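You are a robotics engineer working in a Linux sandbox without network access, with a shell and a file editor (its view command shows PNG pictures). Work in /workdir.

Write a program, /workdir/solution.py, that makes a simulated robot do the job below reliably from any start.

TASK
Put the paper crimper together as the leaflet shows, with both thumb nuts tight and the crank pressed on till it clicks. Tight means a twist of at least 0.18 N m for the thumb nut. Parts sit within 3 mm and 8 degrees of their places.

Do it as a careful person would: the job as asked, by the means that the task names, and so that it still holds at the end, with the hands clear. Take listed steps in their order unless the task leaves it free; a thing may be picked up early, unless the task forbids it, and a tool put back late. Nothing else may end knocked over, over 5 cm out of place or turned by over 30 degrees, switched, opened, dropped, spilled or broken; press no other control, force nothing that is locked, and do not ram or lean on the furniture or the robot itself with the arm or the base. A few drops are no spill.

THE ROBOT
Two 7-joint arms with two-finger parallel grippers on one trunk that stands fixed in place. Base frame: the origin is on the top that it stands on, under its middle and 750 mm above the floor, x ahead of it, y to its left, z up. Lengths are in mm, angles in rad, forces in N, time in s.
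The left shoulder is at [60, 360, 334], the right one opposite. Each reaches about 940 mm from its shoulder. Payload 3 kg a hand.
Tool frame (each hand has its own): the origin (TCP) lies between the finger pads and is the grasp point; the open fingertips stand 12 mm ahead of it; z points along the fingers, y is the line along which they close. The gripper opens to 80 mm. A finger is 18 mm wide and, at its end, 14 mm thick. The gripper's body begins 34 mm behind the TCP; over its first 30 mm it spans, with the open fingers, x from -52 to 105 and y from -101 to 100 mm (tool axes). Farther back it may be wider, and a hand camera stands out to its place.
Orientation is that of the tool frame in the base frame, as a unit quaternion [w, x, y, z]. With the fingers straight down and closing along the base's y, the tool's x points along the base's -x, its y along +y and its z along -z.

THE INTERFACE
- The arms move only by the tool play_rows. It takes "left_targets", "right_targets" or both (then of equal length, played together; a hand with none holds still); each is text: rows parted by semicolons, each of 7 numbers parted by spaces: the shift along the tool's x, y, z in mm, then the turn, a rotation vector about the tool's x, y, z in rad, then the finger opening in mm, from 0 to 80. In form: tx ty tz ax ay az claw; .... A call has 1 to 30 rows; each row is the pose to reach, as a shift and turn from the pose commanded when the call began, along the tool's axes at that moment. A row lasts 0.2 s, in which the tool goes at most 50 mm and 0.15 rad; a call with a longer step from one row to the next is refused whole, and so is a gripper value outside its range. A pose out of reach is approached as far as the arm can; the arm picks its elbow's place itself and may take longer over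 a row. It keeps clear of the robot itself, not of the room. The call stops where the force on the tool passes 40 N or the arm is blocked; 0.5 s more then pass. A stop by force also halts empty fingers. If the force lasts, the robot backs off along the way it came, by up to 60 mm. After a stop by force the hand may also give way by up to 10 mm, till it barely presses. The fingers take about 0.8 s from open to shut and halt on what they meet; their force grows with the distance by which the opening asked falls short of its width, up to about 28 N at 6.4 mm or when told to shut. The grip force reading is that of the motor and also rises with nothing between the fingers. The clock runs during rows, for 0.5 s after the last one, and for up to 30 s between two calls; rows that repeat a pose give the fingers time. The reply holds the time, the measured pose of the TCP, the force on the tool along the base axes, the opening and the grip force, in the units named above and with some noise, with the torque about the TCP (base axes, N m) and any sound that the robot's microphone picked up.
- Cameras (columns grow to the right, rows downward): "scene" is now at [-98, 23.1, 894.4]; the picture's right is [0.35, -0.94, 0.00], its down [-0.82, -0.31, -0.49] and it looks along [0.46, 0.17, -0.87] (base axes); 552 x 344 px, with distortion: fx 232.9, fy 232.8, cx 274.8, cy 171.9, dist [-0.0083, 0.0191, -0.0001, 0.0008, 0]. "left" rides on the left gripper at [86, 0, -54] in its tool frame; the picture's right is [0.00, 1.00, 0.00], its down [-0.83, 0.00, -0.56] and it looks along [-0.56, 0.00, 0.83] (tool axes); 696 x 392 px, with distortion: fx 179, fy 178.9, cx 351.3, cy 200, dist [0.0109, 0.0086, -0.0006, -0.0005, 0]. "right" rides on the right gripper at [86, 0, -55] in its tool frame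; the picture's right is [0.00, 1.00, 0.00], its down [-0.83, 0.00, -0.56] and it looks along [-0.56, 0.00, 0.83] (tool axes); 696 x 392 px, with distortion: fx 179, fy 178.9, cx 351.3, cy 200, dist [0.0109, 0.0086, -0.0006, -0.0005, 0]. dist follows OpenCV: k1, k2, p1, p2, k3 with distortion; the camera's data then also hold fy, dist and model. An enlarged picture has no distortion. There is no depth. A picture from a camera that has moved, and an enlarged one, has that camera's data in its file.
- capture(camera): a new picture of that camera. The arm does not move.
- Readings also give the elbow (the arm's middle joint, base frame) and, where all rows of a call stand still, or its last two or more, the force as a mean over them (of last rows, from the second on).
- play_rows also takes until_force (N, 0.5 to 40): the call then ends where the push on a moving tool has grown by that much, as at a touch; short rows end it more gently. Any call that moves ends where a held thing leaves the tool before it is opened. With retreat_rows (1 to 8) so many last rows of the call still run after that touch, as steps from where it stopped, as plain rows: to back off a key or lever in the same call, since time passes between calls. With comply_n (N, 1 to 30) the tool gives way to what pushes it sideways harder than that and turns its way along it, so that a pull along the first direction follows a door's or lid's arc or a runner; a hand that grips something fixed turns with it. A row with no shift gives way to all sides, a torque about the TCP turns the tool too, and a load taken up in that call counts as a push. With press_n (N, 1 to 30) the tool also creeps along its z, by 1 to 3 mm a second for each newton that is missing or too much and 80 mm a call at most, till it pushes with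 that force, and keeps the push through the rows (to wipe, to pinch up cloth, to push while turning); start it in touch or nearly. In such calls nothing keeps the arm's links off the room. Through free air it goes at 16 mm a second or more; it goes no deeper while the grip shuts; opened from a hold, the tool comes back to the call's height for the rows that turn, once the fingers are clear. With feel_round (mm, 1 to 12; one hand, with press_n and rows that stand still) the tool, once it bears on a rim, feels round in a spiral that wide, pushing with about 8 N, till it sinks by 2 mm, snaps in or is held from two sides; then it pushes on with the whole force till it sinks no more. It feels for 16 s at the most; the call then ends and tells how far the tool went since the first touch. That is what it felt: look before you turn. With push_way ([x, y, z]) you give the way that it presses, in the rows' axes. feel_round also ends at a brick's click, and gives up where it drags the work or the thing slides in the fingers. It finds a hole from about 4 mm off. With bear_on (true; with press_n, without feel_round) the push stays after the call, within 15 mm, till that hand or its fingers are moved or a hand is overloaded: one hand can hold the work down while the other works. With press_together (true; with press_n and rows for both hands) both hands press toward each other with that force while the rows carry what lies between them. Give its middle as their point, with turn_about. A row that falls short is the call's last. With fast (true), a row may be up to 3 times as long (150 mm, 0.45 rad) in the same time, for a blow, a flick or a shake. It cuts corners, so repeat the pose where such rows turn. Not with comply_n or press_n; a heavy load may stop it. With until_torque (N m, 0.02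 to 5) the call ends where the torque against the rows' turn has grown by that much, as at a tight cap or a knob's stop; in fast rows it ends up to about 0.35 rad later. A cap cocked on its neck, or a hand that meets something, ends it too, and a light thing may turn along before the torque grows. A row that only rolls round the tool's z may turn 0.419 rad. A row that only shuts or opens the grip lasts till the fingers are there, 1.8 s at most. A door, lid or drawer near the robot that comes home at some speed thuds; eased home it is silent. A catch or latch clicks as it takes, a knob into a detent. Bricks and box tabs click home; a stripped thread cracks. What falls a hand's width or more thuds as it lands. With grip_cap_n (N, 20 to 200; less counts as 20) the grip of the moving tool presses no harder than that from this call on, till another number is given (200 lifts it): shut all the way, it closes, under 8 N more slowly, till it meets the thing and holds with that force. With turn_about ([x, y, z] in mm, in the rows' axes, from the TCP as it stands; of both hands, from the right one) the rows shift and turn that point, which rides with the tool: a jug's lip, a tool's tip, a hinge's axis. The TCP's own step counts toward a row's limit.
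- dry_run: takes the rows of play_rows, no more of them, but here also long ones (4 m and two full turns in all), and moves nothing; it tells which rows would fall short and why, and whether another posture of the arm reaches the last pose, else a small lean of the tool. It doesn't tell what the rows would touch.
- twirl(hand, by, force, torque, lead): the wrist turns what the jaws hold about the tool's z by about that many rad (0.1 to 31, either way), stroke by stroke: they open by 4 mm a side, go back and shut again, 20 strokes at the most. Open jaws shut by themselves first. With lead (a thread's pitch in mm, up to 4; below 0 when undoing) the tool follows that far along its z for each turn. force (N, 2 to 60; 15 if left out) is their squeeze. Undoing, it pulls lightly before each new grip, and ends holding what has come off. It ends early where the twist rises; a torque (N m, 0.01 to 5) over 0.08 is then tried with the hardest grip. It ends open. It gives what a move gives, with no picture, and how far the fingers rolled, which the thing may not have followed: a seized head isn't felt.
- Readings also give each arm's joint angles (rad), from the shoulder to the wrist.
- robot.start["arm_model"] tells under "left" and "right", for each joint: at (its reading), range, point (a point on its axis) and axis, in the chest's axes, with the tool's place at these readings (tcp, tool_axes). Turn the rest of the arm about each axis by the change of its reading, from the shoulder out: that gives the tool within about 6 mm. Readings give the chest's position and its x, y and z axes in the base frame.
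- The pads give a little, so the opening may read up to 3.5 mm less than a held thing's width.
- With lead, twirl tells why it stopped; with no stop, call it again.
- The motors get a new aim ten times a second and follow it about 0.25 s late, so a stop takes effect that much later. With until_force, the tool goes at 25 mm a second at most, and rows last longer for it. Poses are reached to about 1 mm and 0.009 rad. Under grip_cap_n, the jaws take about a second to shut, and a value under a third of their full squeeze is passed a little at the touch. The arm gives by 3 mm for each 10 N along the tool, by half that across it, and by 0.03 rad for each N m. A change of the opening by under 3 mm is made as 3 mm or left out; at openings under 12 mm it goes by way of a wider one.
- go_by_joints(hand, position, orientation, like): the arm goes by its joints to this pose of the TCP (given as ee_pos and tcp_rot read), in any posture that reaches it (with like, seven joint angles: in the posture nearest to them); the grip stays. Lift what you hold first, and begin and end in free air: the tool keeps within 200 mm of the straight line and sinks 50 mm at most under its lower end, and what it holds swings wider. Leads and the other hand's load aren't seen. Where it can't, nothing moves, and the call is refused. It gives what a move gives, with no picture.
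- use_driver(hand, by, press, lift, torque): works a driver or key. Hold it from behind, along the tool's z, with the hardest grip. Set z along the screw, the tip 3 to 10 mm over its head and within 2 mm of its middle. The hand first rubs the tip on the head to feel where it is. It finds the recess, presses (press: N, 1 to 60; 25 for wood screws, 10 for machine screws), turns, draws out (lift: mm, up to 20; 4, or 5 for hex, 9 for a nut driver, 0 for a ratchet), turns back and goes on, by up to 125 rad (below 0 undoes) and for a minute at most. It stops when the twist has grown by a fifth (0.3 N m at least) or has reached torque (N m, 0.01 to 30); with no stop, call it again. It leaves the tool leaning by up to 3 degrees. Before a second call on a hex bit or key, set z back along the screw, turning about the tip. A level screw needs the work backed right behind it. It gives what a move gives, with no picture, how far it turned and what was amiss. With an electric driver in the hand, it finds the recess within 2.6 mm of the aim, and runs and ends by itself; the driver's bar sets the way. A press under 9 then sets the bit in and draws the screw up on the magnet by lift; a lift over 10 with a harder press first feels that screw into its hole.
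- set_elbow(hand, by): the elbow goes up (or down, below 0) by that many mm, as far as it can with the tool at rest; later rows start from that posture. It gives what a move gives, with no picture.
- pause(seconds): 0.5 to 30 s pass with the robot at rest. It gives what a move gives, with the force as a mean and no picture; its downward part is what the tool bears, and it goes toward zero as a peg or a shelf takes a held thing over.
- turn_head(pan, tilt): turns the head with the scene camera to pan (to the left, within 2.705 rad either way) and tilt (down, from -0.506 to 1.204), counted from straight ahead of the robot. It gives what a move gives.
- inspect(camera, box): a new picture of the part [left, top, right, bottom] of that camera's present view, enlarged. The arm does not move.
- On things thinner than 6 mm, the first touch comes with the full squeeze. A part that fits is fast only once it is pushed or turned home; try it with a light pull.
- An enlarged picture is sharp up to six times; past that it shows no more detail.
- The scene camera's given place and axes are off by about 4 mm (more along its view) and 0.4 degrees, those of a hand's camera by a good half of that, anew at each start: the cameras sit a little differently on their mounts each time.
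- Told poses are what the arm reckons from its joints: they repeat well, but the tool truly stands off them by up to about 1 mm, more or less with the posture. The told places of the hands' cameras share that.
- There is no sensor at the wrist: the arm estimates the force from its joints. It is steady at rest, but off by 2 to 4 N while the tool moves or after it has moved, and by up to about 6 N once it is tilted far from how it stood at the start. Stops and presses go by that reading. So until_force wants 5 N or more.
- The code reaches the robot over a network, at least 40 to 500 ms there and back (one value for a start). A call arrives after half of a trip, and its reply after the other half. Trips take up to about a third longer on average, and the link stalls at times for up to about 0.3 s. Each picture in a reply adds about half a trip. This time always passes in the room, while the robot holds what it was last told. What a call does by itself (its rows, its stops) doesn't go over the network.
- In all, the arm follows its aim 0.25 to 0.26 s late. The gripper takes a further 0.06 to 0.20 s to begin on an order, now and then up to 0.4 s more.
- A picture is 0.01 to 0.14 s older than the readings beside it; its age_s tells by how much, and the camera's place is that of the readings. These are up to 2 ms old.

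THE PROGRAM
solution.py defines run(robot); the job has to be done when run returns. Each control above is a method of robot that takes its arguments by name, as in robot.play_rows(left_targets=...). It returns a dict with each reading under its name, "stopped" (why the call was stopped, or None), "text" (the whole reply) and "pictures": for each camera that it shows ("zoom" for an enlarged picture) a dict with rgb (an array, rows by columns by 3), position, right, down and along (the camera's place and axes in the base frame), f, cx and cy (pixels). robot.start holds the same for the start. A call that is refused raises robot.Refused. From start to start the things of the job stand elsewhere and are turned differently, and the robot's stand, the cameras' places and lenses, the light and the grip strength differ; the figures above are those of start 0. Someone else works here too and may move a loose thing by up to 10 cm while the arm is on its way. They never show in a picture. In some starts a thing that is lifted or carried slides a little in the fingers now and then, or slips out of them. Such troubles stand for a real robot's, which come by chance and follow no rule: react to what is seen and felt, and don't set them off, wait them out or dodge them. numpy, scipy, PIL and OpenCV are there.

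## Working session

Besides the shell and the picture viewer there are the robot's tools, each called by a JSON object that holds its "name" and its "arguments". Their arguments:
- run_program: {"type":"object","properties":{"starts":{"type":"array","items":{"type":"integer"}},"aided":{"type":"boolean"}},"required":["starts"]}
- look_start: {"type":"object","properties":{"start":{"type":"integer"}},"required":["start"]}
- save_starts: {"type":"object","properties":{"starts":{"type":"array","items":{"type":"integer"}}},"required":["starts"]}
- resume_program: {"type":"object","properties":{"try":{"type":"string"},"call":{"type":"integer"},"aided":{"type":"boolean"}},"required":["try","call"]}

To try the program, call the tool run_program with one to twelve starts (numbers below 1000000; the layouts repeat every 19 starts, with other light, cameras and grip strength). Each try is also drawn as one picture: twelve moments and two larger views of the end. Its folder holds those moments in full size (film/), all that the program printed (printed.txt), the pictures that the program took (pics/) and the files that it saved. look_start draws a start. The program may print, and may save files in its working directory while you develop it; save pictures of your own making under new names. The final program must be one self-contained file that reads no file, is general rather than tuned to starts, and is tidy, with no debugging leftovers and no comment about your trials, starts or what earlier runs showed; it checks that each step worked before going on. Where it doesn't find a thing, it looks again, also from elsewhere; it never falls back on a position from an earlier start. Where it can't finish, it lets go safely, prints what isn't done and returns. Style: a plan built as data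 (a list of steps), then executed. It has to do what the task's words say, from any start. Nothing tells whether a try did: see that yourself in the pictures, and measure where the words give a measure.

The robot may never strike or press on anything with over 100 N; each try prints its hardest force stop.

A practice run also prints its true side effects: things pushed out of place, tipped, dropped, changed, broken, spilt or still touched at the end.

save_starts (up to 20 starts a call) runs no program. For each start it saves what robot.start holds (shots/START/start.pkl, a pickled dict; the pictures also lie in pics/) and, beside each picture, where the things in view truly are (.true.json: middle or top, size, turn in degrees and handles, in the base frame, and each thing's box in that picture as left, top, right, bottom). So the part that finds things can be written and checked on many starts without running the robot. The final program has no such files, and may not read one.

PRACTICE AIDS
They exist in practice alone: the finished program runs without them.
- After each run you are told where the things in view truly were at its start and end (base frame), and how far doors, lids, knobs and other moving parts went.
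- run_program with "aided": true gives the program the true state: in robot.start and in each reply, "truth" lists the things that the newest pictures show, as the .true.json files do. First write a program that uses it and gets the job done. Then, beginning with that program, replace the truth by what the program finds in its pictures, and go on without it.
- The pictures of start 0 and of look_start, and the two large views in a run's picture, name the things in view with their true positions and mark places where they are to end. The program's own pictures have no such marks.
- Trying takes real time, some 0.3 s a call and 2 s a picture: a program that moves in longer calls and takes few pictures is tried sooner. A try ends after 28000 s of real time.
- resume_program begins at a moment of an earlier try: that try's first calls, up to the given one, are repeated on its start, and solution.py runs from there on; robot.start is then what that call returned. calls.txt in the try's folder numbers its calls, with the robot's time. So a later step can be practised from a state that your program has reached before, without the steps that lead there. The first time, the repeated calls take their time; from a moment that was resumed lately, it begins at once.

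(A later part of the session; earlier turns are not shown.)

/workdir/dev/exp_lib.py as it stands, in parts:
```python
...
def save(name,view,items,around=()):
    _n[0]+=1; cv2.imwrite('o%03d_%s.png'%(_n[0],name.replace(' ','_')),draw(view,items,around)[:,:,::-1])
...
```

View /workdir/runs/042_start100/film.png

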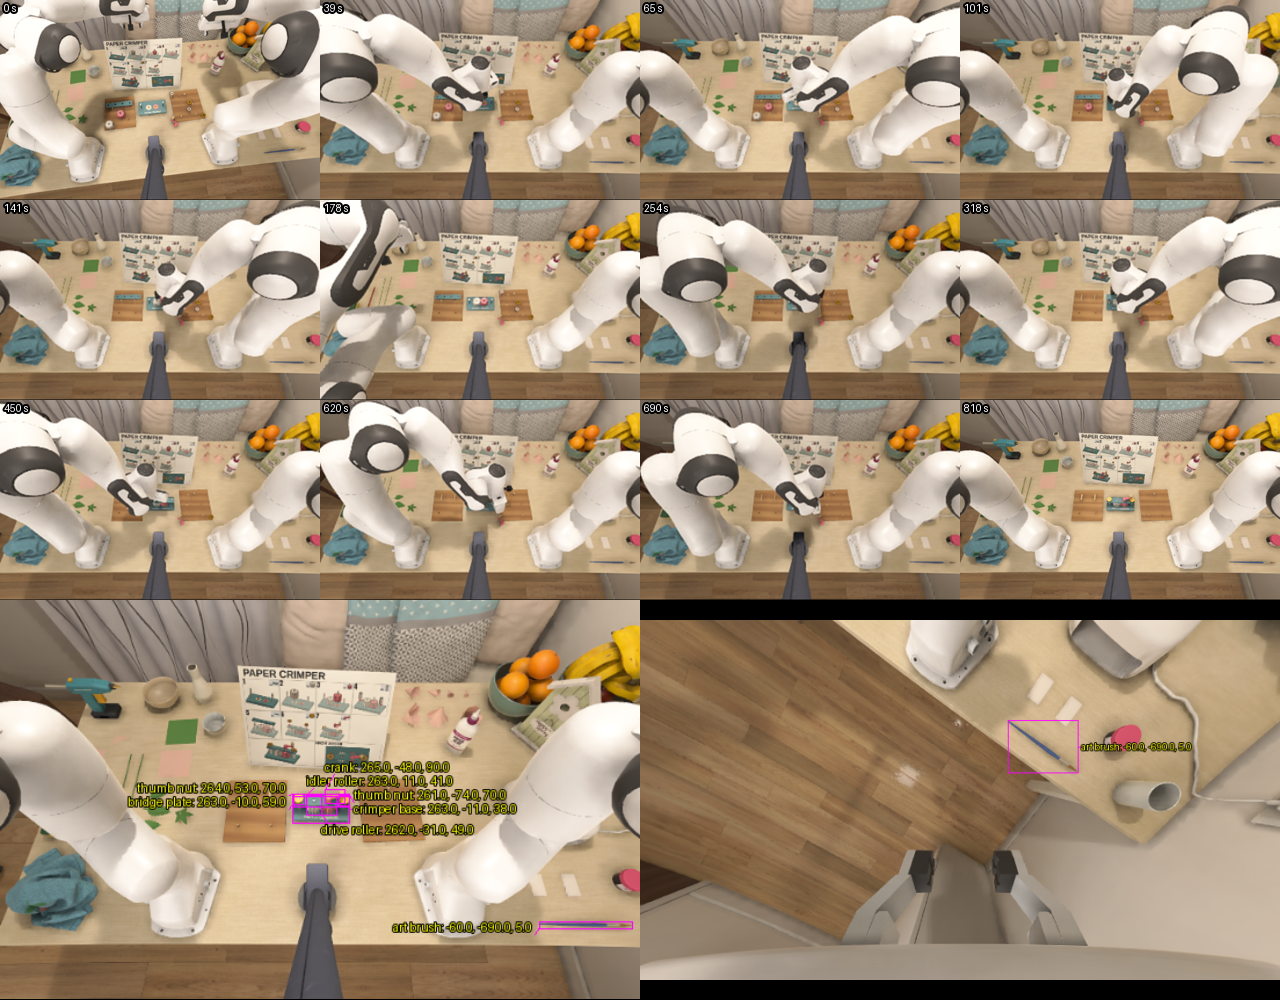

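View /workdir/runs/042_start103/film.png

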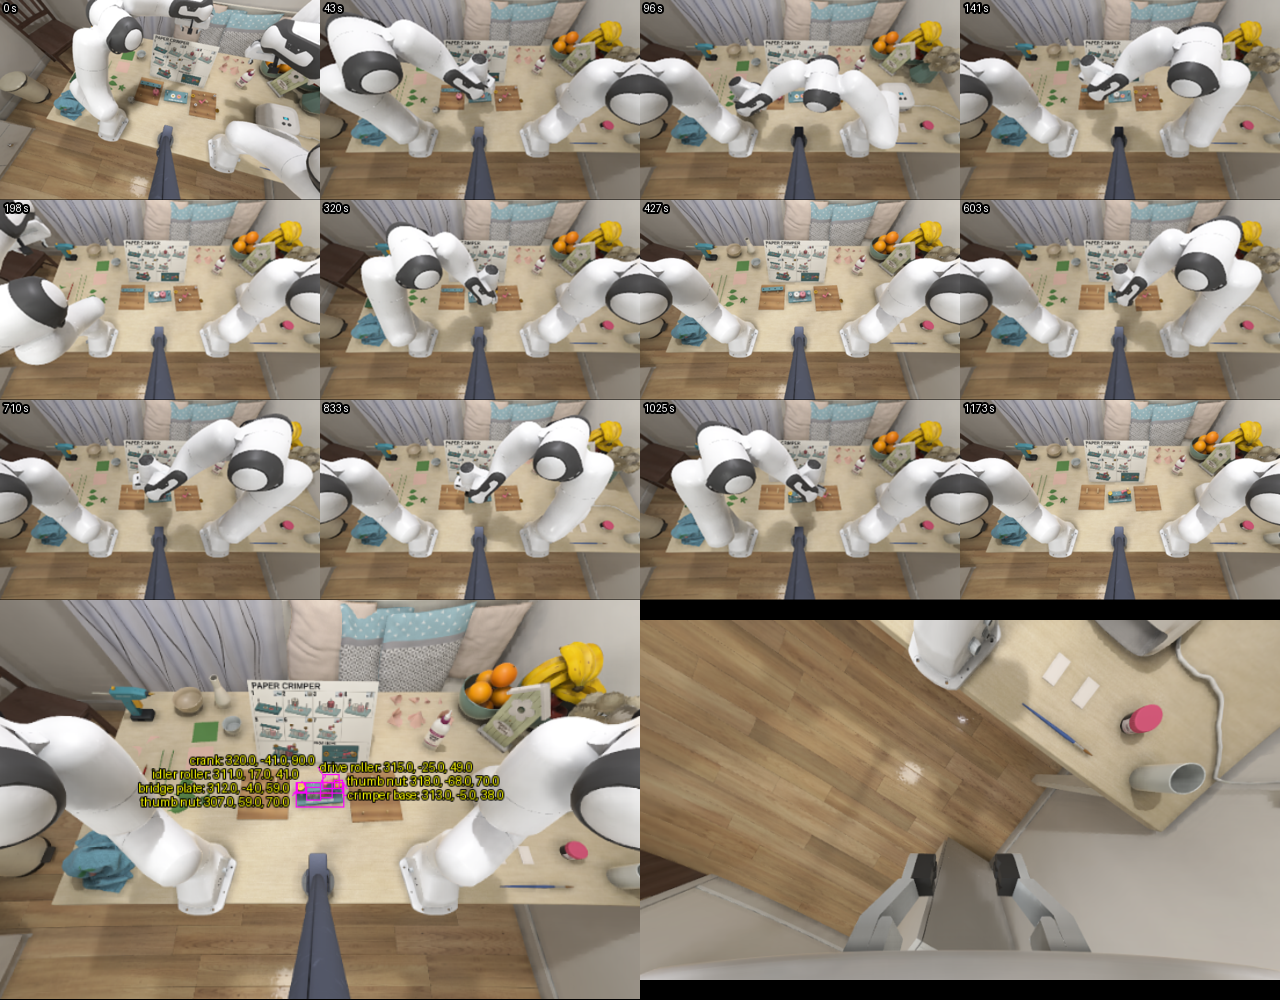

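```bash
cd /workdir; cmp solution.py /tmp/solution_v1.py && echo same; wc -l solution.py; ls runs | tail -15; ls runs/042_start101 runs/042_start101/pics | tail -30
```

```text
same
2072 solution.py
041_start6
041_start8
041_start9
042_start100
042_start101
042_start102
042_start103
042_start104
042_start105
042_start106
042_start107
042_start108
042_start109
042_start110
042_start111
479_zoom.json
479_zoom.png
483_zoom.json
483_zoom.png
493_zoom.json
493_zoom.png
495_zoom.json
495_zoom.png
496_zoom.json
496_zoom.png
507_zoom.json
507_zoom.png
509_zoom.json
509_zoom.png
518_zoom.json
518_zoom.png
520_zoom.json
520_zoom.png
527_zoom.json
527_zoom.png
529_zoom.json
529_zoom.png
533_zoom.json
533_zoom.png
535_zoom.json
535_zoom.png
544_zoom.json
544_zoom.png
546_zoom.json
546_zoom.png
```

```bash
cd /workdir; sed -n 1,420p solution.py
```

```text
"""Puts the paper crimper together with a two-armed robot.

The scene camera finds the parts by colour and outline; the hands' cameras then measure them
and the base from close by. Every grasp is chosen by reach and clearance, every insertion is
guarded by force, and every step is checked. PLAN, at the end, lists the steps.
"""
from collections import namedtuple
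from functools import lru_cache
from itertools import combinations, product

import cv2
import numpy as np
from numpy.linalg import inv, norm
from scipy.spatial.distance import cdist
from scipy.spatial.transform import Rotation

UP = np.array([0.0, 0.0, 1.0])


# ---------------------------------------------------------------- poses (4 x 4, mm)

def pose(position=(0, 0, 0), rotation=np.eye(3)):
    T = np.eye(4)
    T[:3, :3], T[:3, 3] = rotation, position
    return T


def shift(x=0.0, y=0.0, z=0.0):
    return pose((x, y, z))


def turn(axis, degrees):
    return pose(rotation=Rotation.from_euler(axis, degrees, degrees=True).as_matrix())


def twist(v):
    return pose(v[:3], Rotation.from_rotvec(v[3:]).as_matrix())


def untwist(T):
    return np.r_[T[:3, 3], Rotation.from_matrix(T[:3, :3]).as_rotvec()]


def carry(T, points):
    return np.asarray(points, float) @ T[:3, :3].T + T[:3, 3]


def heading(T):
    """Direction of the x axis seen from above, in degrees."""
    return np.degrees(np.arctan2(T[1, 0], T[0, 0]))


def lean(T):
    """Angle of the z axis from the vertical, in degrees."""
    return np.degrees(np.arccos(np.clip(T[2, 2], -1, 1)))


def wrap(angle, period=360.0):
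    return (angle + period / 2) % period - period / 2


def downward(position, yaw, pitch=0.0):
    """Tool pose with the fingers down; a positive pitch raises the hand's camera."""
    return pose(position) @ turn('z', yaw) @ turn('y', 180 + pitch)


# ---------------------------------------------------------------- shapes of the things

def ring(x, y, z, radius, count=32):
    """Outline samples: rows of a point and the tangent there."""
    a = np.arange(count) * 2 * np.pi / count
    c, s, o = np.cos(a), np.sin(a), np.zeros(count)
    return np.c_[x + radius * c, y + radius * s, z + o, -s, c, o]


def line(a, b, count, spare=0.08):
    a, b = np.array(a, float), np.array(b, float)
    along = np.linspace(spare, 1 - spare, count)[:, None]
    return np.c_[a + along * (b - a), np.tile((b - a) / norm(b - a), (count, 1))]


def polygon(corners, z, count, spare=0.08):
    return np.vstack([line([*a, z], [*b, z], count, spare)
                      for a, b in zip(corners, np.roll(corners, -1, 0))])


def rectangle(x0, x1, y0, y1, z, count):
    return polygon(np.array([[x0, y0], [x1, y0], [x1, y1], [x0, y1]]), z, count)


def span(a, b, pitch):
    return np.linspace(a, b, int(np.ceil(abs(b - a) / pitch)) + 1)


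def hulls(rods=(), boxes=()):
    """Points that span each of the convex pieces."""
    pieces = [np.vstack([ring(x, y, z, radius, 16)[:, :3] for z in ends])
              for x, y, radius, *ends in rods]
    return pieces + [np.array(list(product(box[:2], box[2:4], box[4:]))) for box in boxes]


class Shape:
    """A rigid thing: its visible edges, and its bulk as upright rods and boxes.

    A rod is (x, y, radius, foot, top), a box (x0, x1, y0, y1, z0, z1).
    The sides of the rods in `smooth` show as straight edges.
    """

    def __init__(self, edges, rods=(), boxes=(), smooth=()):
        self.edges = np.vstack(edges)
        self.rods, self.boxes, self.smooth = list(rods), list(boxes), list(smooth)
        self.hulls = hulls(self.rods, self.boxes)
        skin = [self.edges[:, :3]]
        for x, y, radius, foot, top in self.rods:
            count = int(radius * 1.5) + 4
            skin += [ring(x, y, z, radius, count)[:, :3] for z in span(foot, top, 7)]
        for x0, x1, y0, y1, z0, z1 in self.boxes:
            count = int(max(x1 - x0, y1 - y0) / 6) + 2
            skin += [rectangle(x0, x1, y0, y1, z, count)[:, :3] for z in (z0, z1)]
            skin.append([(x, y, z1) for x in span(x0, x1, 13) for y in span(y0, y1, 13)])
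        self.skin = np.vstack(skin)
        self.middle = (self.skin.min(0) + self.skin.max(0)) / 2
        self.radius = norm(self.skin - self.middle, axis=1).max()

    def outline(self, eye):
        rows = [self.edges]
        for x, y, radius, foot, top in self.smooth:
            bearing = np.arctan2(eye[1] - y, eye[0] - x)
            half = np.arccos(min(radius / np.hypot(eye[0] - x, eye[1] - y), 1))
            for a in (bearing - half, bearing + half):
                at = x + radius * np.cos(a), y + radius * np.sin(a)
                rows.append(line([*at, foot], [*at, top], min(int((top - foot) / 2) + 2, 14)))
        return np.vstack(rows)

    def hides(self, eye, points, grow):
        """Which points lie behind the bulk, grown by so many mm, seen from the eye."""
        ray = points - eye
        ray[np.abs(ray) < 1e-9] = 1e-9
        hidden = np.zeros(len(points), bool)
        for x, y, radius, foot, top in self.rods:
            off = eye[:2] - (x, y)
            a, b = (ray[:, :2] ** 2).sum(1), ray[:, :2] @ off
            root = np.sqrt(np.maximum(b * b - a * (off @ off - (radius + grow) ** 2), 0))
            ends = (np.array([[foot - grow], [top + grow]]) - eye[2]) / ray[:, 2]
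            enter = np.maximum((-b - root) / a, ends.min(0))
            leave = np.minimum((-b + root) / a, ends.max(0))
            hidden |= (enter < leave) & (enter < 1) & (leave > 0)
        for box in self.boxes:
            low = (np.array(box[0::2]) - grow - eye) / ray
            high = (np.array(box[1::2]) + grow - eye) / ray
            enter, leave = np.minimum(low, high).max(1), np.maximum(low, high).min(1)
            hidden |= (enter < leave) & (enter < 1) & (leave > 0)
        return hidden


TEETH = 14
TOOTH = 360 / TEETH
PLATE_TOP, PIN_TOP, POST_TOP = 15.5, 35.0, 75.0
PIN_X, POST_X, KNOB_X = 21.3, 65.0, 35.2


def base_shape(straight_edges=True):
    """The x axis points from the white pin to the pink one."""
    edges, rods = [], []
    for side in (-1, 1):
        edges += [ring(side * PIN_X, 0, PLATE_TOP + 0.05, 16.75, 40),
                  ring(side * PIN_X, 0, PLATE_TOP + 0.6, 8, 20),
                  ring(side * PIN_X, 0, PIN_TOP, 3, 20), ring(side * POST_X, 0, POST_TOP, 3, 32)]
        rods += [(side * PIN_X, 0, 4, PLATE_TOP + 1, PIN_TOP - 1),
                 (side * POST_X, 0, 4, PLATE_TOP + 1, POST_TOP - 1)]
    if straight_edges:
        edges += [rectangle(-82.1, 82.1, -42.2, 42.2, PLATE_TOP - 0.1, 16),
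                  rectangle(-82.4, 82.4, -42.4, 42.4, 0.6, 16)]
    plate = (-82.1, 82.1, -42.2, 42.2, 0.6, PLATE_TOP - 0.1)
    return Shape(edges, rods, [plate], rods if straight_edges else ())


def roller_shape(height):
    """A tooth points along x."""
    corners = np.array([(r * np.cos(a + w / r), r * np.sin(a + w / r))
                        for a in np.radians(TOOTH * np.arange(TEETH))
                        for r, w in ((17.4, -2.7), (24, -1.05), (24, 1.05), (17.4, 2.7))])
    shaft = (0, 0, 4, 37, height - 1)
    edges = [polygon(corners, 36, 2, 0.3), polygon(corners, 0, 2, 0.3), ring(0, 0, height, 2.8, 16)]
    return Shape(edges, [(0, 0, 22.5, 0.5, 35), (0, 0, 17.4, 0, 36), shaft], smooth=[shaft])


def sleeve_shape():
    body = (0, 0, 9.15, 0.5, 38.5)
    edges = [ring(0, 0, 0.5, 9.15), ring(0, 0, 38.5, 9.15), ring(0, 0, 0.3, 4.5, 20),
             ring(0, 0, 38.7, 4.5, 20)]
    return Shape(edges, [body], smooth=[body])


def bridge_shape():
    edges = [rectangle(-77.8, 77.8, -13.9, 13.9, z, 14) for z in (0.1, 7.9)]
    edges += [ring(x, 0, z, 4.7, 20) for x in (-POST_X, -PIN_X, PIN_X, POST_X) for z in (0.1, 7.9)]
    return Shape(edges, boxes=[(-77.8, 77.8, -13.9, 13.9, 0.1, 7.9)])


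def nut_shape():
    wheel, boss = (0, 0, 14.3, 5.2, 13.9), (0, 0, 8, 0.2, 5.2)
    edges = [ring(0, 0, 13.9, 14.3, 48), ring(0, 0, 5.2, 14.3, 48), ring(0, 0, 0.2, 8, 24),
             ring(0, 0, 13.9, 4.4, 20), ring(0, 0, 0.2, 4.4, 20)]
    return Shape(edges, [wheel, boss], smooth=[wheel])


def crank_shape():
    """The hub stands on the origin, the arm runs along x to the knob."""
    hub, knob = (0, 0, 9, 0.5, 25.3), (KNOB_X, 0, 8, 32, 46)
    edges = [ring(0, 0, 0.3, 8.8), ring(0, 0, 14, 9), ring(0, 0, 25.7, 8.6),
             ring(KNOB_X, 0, 47.6, 7.1)]
    for z in (18.7, 25.2):
        edges += [line([10, y, z], [41.5, y, z], 10) for y in (-5.3, 5.3)]
        edges.append(line([41.9, -5, z], [41.9, 5, z], 3))
    return Shape(edges, [hub, knob, (KNOB_X, 0, 5, 25.5, 32), (KNOB_X, 0, 7.1, 46, 47.6)],
                 [(0, 41.9, -5.3, 5.3, 18.7, 25.2)], [hub, knob])


def board_shape(pegs, blocks):
    edges = [rectangle(-90, 90, -100, 100, 5.8, 24)]
    edges += [ring(x, y, top, radius, 12) for x, y, radius, _, top in pegs]
    edges += [rectangle(*block[:4], block[5], 2) for block in blocks]
    return Shape(edges, pegs, [(-90, 90, -100, 100, 0, 5.8)] + blocks, pegs)


def leaflet_shape():
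    """The sheet, with y running up from the middle of its foot."""
    return Shape([rectangle(-210, 210, 0, 297, 0, 60)], boxes=[(-210, 210, 0, 297, -4, 0)])


PAD_BACK, PAD_TIP, PAD_HALF = -5.0, 13.5, 9.0


@lru_cache(maxsize=None)
def finger_shape(opening):
    """The fingers and the gripper's body in the tool frame; the edges are those of the pads."""
    edges, boxes = [], [(-22, 22, -101, 101, -100, -34)]
    for side in (-1, 1):
        inner, outer = side * (opening / 2 + 1.5), side * (opening / 2 + 9.75)
        edges += [line([x, inner, z], [x, outer, z], 8, 0.15)
                  for x, z in ((8.85, PAD_BACK), (-8.85, PAD_BACK), (8.7, PAD_BACK + 15.5))]
        edges.append(line([8.85, outer, PAD_BACK], [8.7, outer, PAD_BACK + 15.5], 12))
        for near, far, z0, z1 in ((0, 14, PAD_BACK, PAD_TIP), (8, 21, -16, PAD_BACK),
                                  (14, 28, -34, -14)):
            ys = sorted(side * (opening / 2 + y) for y in (near, far))
            boxes.append((-8.7, 8.7, *ys, z0, z1))
    return Shape(edges, boxes=boxes)


@lru_cache(maxsize=None)
def hand_shape(opening):
    """The fingers and the body, with the plug on one side of it and the camera on the other."""
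    fingers = finger_shape(opening)
    return Shape([fingers.edges], boxes=fingers.boxes + [(-52, -20, -20, 20, -100, -48),
                                                         (20, 106, -35, 35, -100, -42)])


BASE_CIRCLES = base_shape(straight_edges=False)
TIP = Shape([ring(0, 0, 0, 2.9)], [(0, 0, 4, -10, -1)], smooth=[(0, 0, 4, -10, -1)])
SHAPES = {
    'base': base_shape(),
    'idler roller': roller_shape(48.2),
    'drive roller': roller_shape(63.2),
    'sleeve': sleeve_shape(),
    'bridge': bridge_shape(),
    'thumb nut': nut_shape(),
    'crank': crank_shape(),
    'leaflet': leaflet_shape(),
    'roller board': board_shape(
        [(x, -50.5, 3.4, 6, 21) for x in (-48, 48)],
        [(x - 4, x + 4, y, y + 7, 6, 22) for x in (-40, 40) for y in (23, 60)]),
    'fittings board': board_shape(
        [(-50, -70, 3.2, 6, 22), (35, -70, 3.2, 6, 22), (-50, -3, 2.9, 6, 15),
         (35, -3, 2.9, 6, 15), (-35, 65, 3, 6, 18)], [(-5, 3, 59, 71, 6, 24)]),
}


class Assembly:
    """The shape of the base with the parts on it. Loose and toothed parts only hide the others."""

    def __init__(self, parts):
        base = SHAPES['base']
        self.middle, self.radius, self.skin = base.middle, base.radius, base.skin
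        self.members = [(base, np.eye(4))] + [(part.shape, part.seat) for part in parts]
        self.showing = self.members[:1] + [
            (part.shape, part.seat) for part in parts
            if part.placed and part.kind in ('sleeve', 'bridge', 'thumb nut')]

    def outline(self, eye):
        outlines = [(shape.outline(carry(inv(T), eye)), T) for shape, T in self.showing]
        return np.vstack([np.c_[carry(T, rows[:, :3]), rows[:, 3:] @ T[:3, :3].T]
                          for rows, T in outlines])

    def hides(self, eye, points, grow):
        return np.any([shape.hides(carry(inv(T), eye), carry(inv(T), points), grow)
                       for shape, T in self.members], 0)

# ---------------------------------------------------------------- fitting shapes to pictures

def camera_pose(picture):
    """The camera's x runs to the right, its y down and its z along the view."""
    axes = np.c_[picture['right'], picture['down'], picture['along']]
    return pose(picture['position'], Rotation.from_matrix(axes).as_matrix())


class View:
    """An undistorted picture, the pose of its camera, and what screens things from it."""

    def __init__(self, picture, offset=(0, 0, 0), mount_error=np.eye(4)):
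        self.told = pose(offset) @ camera_pose(picture)
        self.pose = self.told @ mount_error
        self.f, self.centre = picture['f'], np.array([picture['cx'], picture['cy']])
        self.rgb = picture['rgb']
        self.size = np.array(self.rgb.shape[1::-1])
        lab = cv2.cvtColor(self.rgb.astype(np.float32) / 255, cv2.COLOR_RGB2Lab)
        self.lab = cv2.GaussianBlur(lab, (0, 0), 0.9) * np.float32([1, 1.3, 1.3])
        self.screens = []

    def project(self, points):
        d = (points - self.pose[:3, 3]) @ self.pose[:3, :3]
        return self.f * d[..., :2] / np.maximum(d[..., 2:], 1) + self.centre

    def holds(self, pixels):
        return ((pixels > 3) & (pixels < self.size - 4)).all(-1)

    def seen(self, shape, T, around=()):
        """The outline points of a shape that show in the picture, their pixels and normals."""
        eye = self.pose[:3, 3]
        own = carry(inv(T), eye)
        rows = shape.outline(own)
        rows = rows[~shape.hides(own, rows[:, :3], -0.15)]
        points = carry(T, rows[:, :3])
        pixels = self.project(points)
        shown = self.holds(pixels)
        for other, place in [*around, *self.screens]:
            back = inv(place)
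            shown &= ~other.hides(carry(back, eye), carry(back, points), 0.6)
        along = self.project(points + 0.05 * rows[:, 3:] @ T[:3, :3].T) - pixels
        normals = along[:, ::-1] * [-1, 1] / np.maximum(norm(along, axis=1), 1e-9)[:, None]
        return points[shown], pixels[shown], normals[shown]

    def nearest_edges(self, pixels, normals, reach):
        """Signed distance in pixels along each normal to the likeliest edge, and its contrast."""
        steps = np.arange(-np.ceil(reach) - 2, np.ceil(reach) + 3)
        rungs = pixels[:, None] + steps[:, None] * normals[:, None]
        aside = normals[:, None, ::-1] * [1, -1]
        profile = sum(sample(self.lab, rungs + k * aside) for k in (-1.2, 0, 1.2)) / 3
        slope = norm(profile[:, 2:] - profile[:, :-2], axis=2) / 2
        before, at, after = slope[:, :-2], slope[:, 1:-1], slope[:, 2:]
        merit = (at >= before) * (at >= after) * np.sqrt(at) * np.exp(-(steps[2:-2] / reach) ** 2)
        best = np.arange(len(pixels)), merit.argmax(1)
        a, b, c = before[best], at[best], after[best]
        found = merit[best] > 0
        fine = found * 0.5 * (a - c) / np.minimum(a - 2 * b + c, -1e-6)
        return steps[2:-2][best[1]] + fine, b * found

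    def misfit(self, shape, T, around, reach):
        """For each outline point: its place, its pull in mm, the pull's direction and weight."""
        points, pixels, normals = self.seen(shape, T, around)
        if not len(points):
            return points, np.zeros(0), points, np.zeros(0)
        scale = self.f / ((points - self.pose[:3, 3]) @ self.pose[:3, 2])
        reach = max(reach, 1.5 / scale.mean())
        off, contrast = self.nearest_edges(pixels, normals, min(reach * scale.mean(), 60))
        ways = np.c_[normals, -(normals * (pixels - self.centre)).sum(1) / self.f]
        pull = off / scale
        weight = np.clip((contrast - 0.6) / 1.6, 0, 1) / (1 + (2.5 * pull / reach) ** 2)
        return points, pull, ways @ self.pose[:3, :3].T, weight


def sample(image, pixels):
    pixels = pixels.astype(np.float32)
    return cv2.remap(image, pixels[..., 0], pixels[..., 1], cv2.INTER_LINEAR,
                     borderMode=cv2.BORDER_REPLICATE)


def lever(points, ways, frame):
    """How far each point moves along its way for a small twist of the frame."""
    R = frame[:3, :3]
    return np.c_[ways @ R, np.cross(points - frame[:3, 3], ways) @ R]


def fit(views, shape, T, slack, around=(), reach=3.0, axes=np.eye(3)):
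    """Pulls the shape's outline onto the edges in the views.

    `slack` tells how far T may be off: along the axes in mm, then about them in degrees.
    """
    stiffness = (0.6 / (np.array(slack) * [1, 1, 1, *np.radians([1, 1, 1])])) ** 2
    frame = pose(carry(T, shape.middle), axes)
    start, moved = inv(frame) @ T, np.zeros(6)
    for reach in np.geomspace(reach, 0.5, 8):
        A, b = np.diag(stiffness), -stiffness * moved
        for view in views:
            points, pull, ways, weight = view.misfit(shape, T, around, reach)
            J = lever(points, ways, frame @ pose(moved[:3]))
            A, b = A + J.T @ (J * weight[:, None]), b + J.T @ (weight * pull)
        step = np.linalg.solve(A, b)
        moved = untwist(pose(moved[:3] + step[:3], (twist(step) @ twist(moved))[:3, :3]))
        T = frame @ twist(moved) @ start
    return T


def hits(views, shape, T, around):
    """How well each point of the shape's outline lies on an edge in the views, from 0 to 1."""
    reach = 1.5 if isinstance(shape, Assembly) else 0.9
    return np.concatenate([view.misfit(shape, T, around, reach)[3] for view in views])


def support(views, shape, T, around=()):
    """The share of the shape's outline that lies on edges in the views."""
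    weights = hits(views, shape, T, around)
    return weights.sum() / max(len(weights), 25)


def scatter(T, radius, count=8):
    """The pose, shifted sideways in all directions."""
    return [pose(step) @ T for step in ring(0, 0, 0, radius, count)[:, :3]]
```

```bash
cd /workdir; python3 - <<'E'
from PIL import Image, ImageDraw
import glob,os
ims=[]
for s in range(100,112):
    fs=sorted(glob.glob(f'runs/042_start{s}/pics/*_zoom.png'), key=lambda f:int(os.path.basename(f).split('_')[0]))
    im=Image.open(fs[-1]).convert('RGB'); im.thumbnail((480,360))
    ImageDraw.Draw(im).text((4,4),f'{s} {os.path.basename(fs[-1])}',fill=(255,0,0))
    ims.append(im)
W=Image.new('RGB',(480*4,360*3))
for i,im in enumerate(ims): W.paste(im,(480*(i%4),360*(i//4)))
W.save('/tmp/last042.png')
E
ls runs/042_start101 runs/042_start101/film
```

```text
runs/042_start101:
calls.txt
film
film.png
pics
printed.txt
solution.py

runs/042_start101/film:
00_0s.png
01_22s.png
02_61s.png
03_83s.png
04_118s.png
05_147s.png
06_205s.png
07_267s.png
08_370s.png
09_459s.png
10_597s.png
11_661s.png
```

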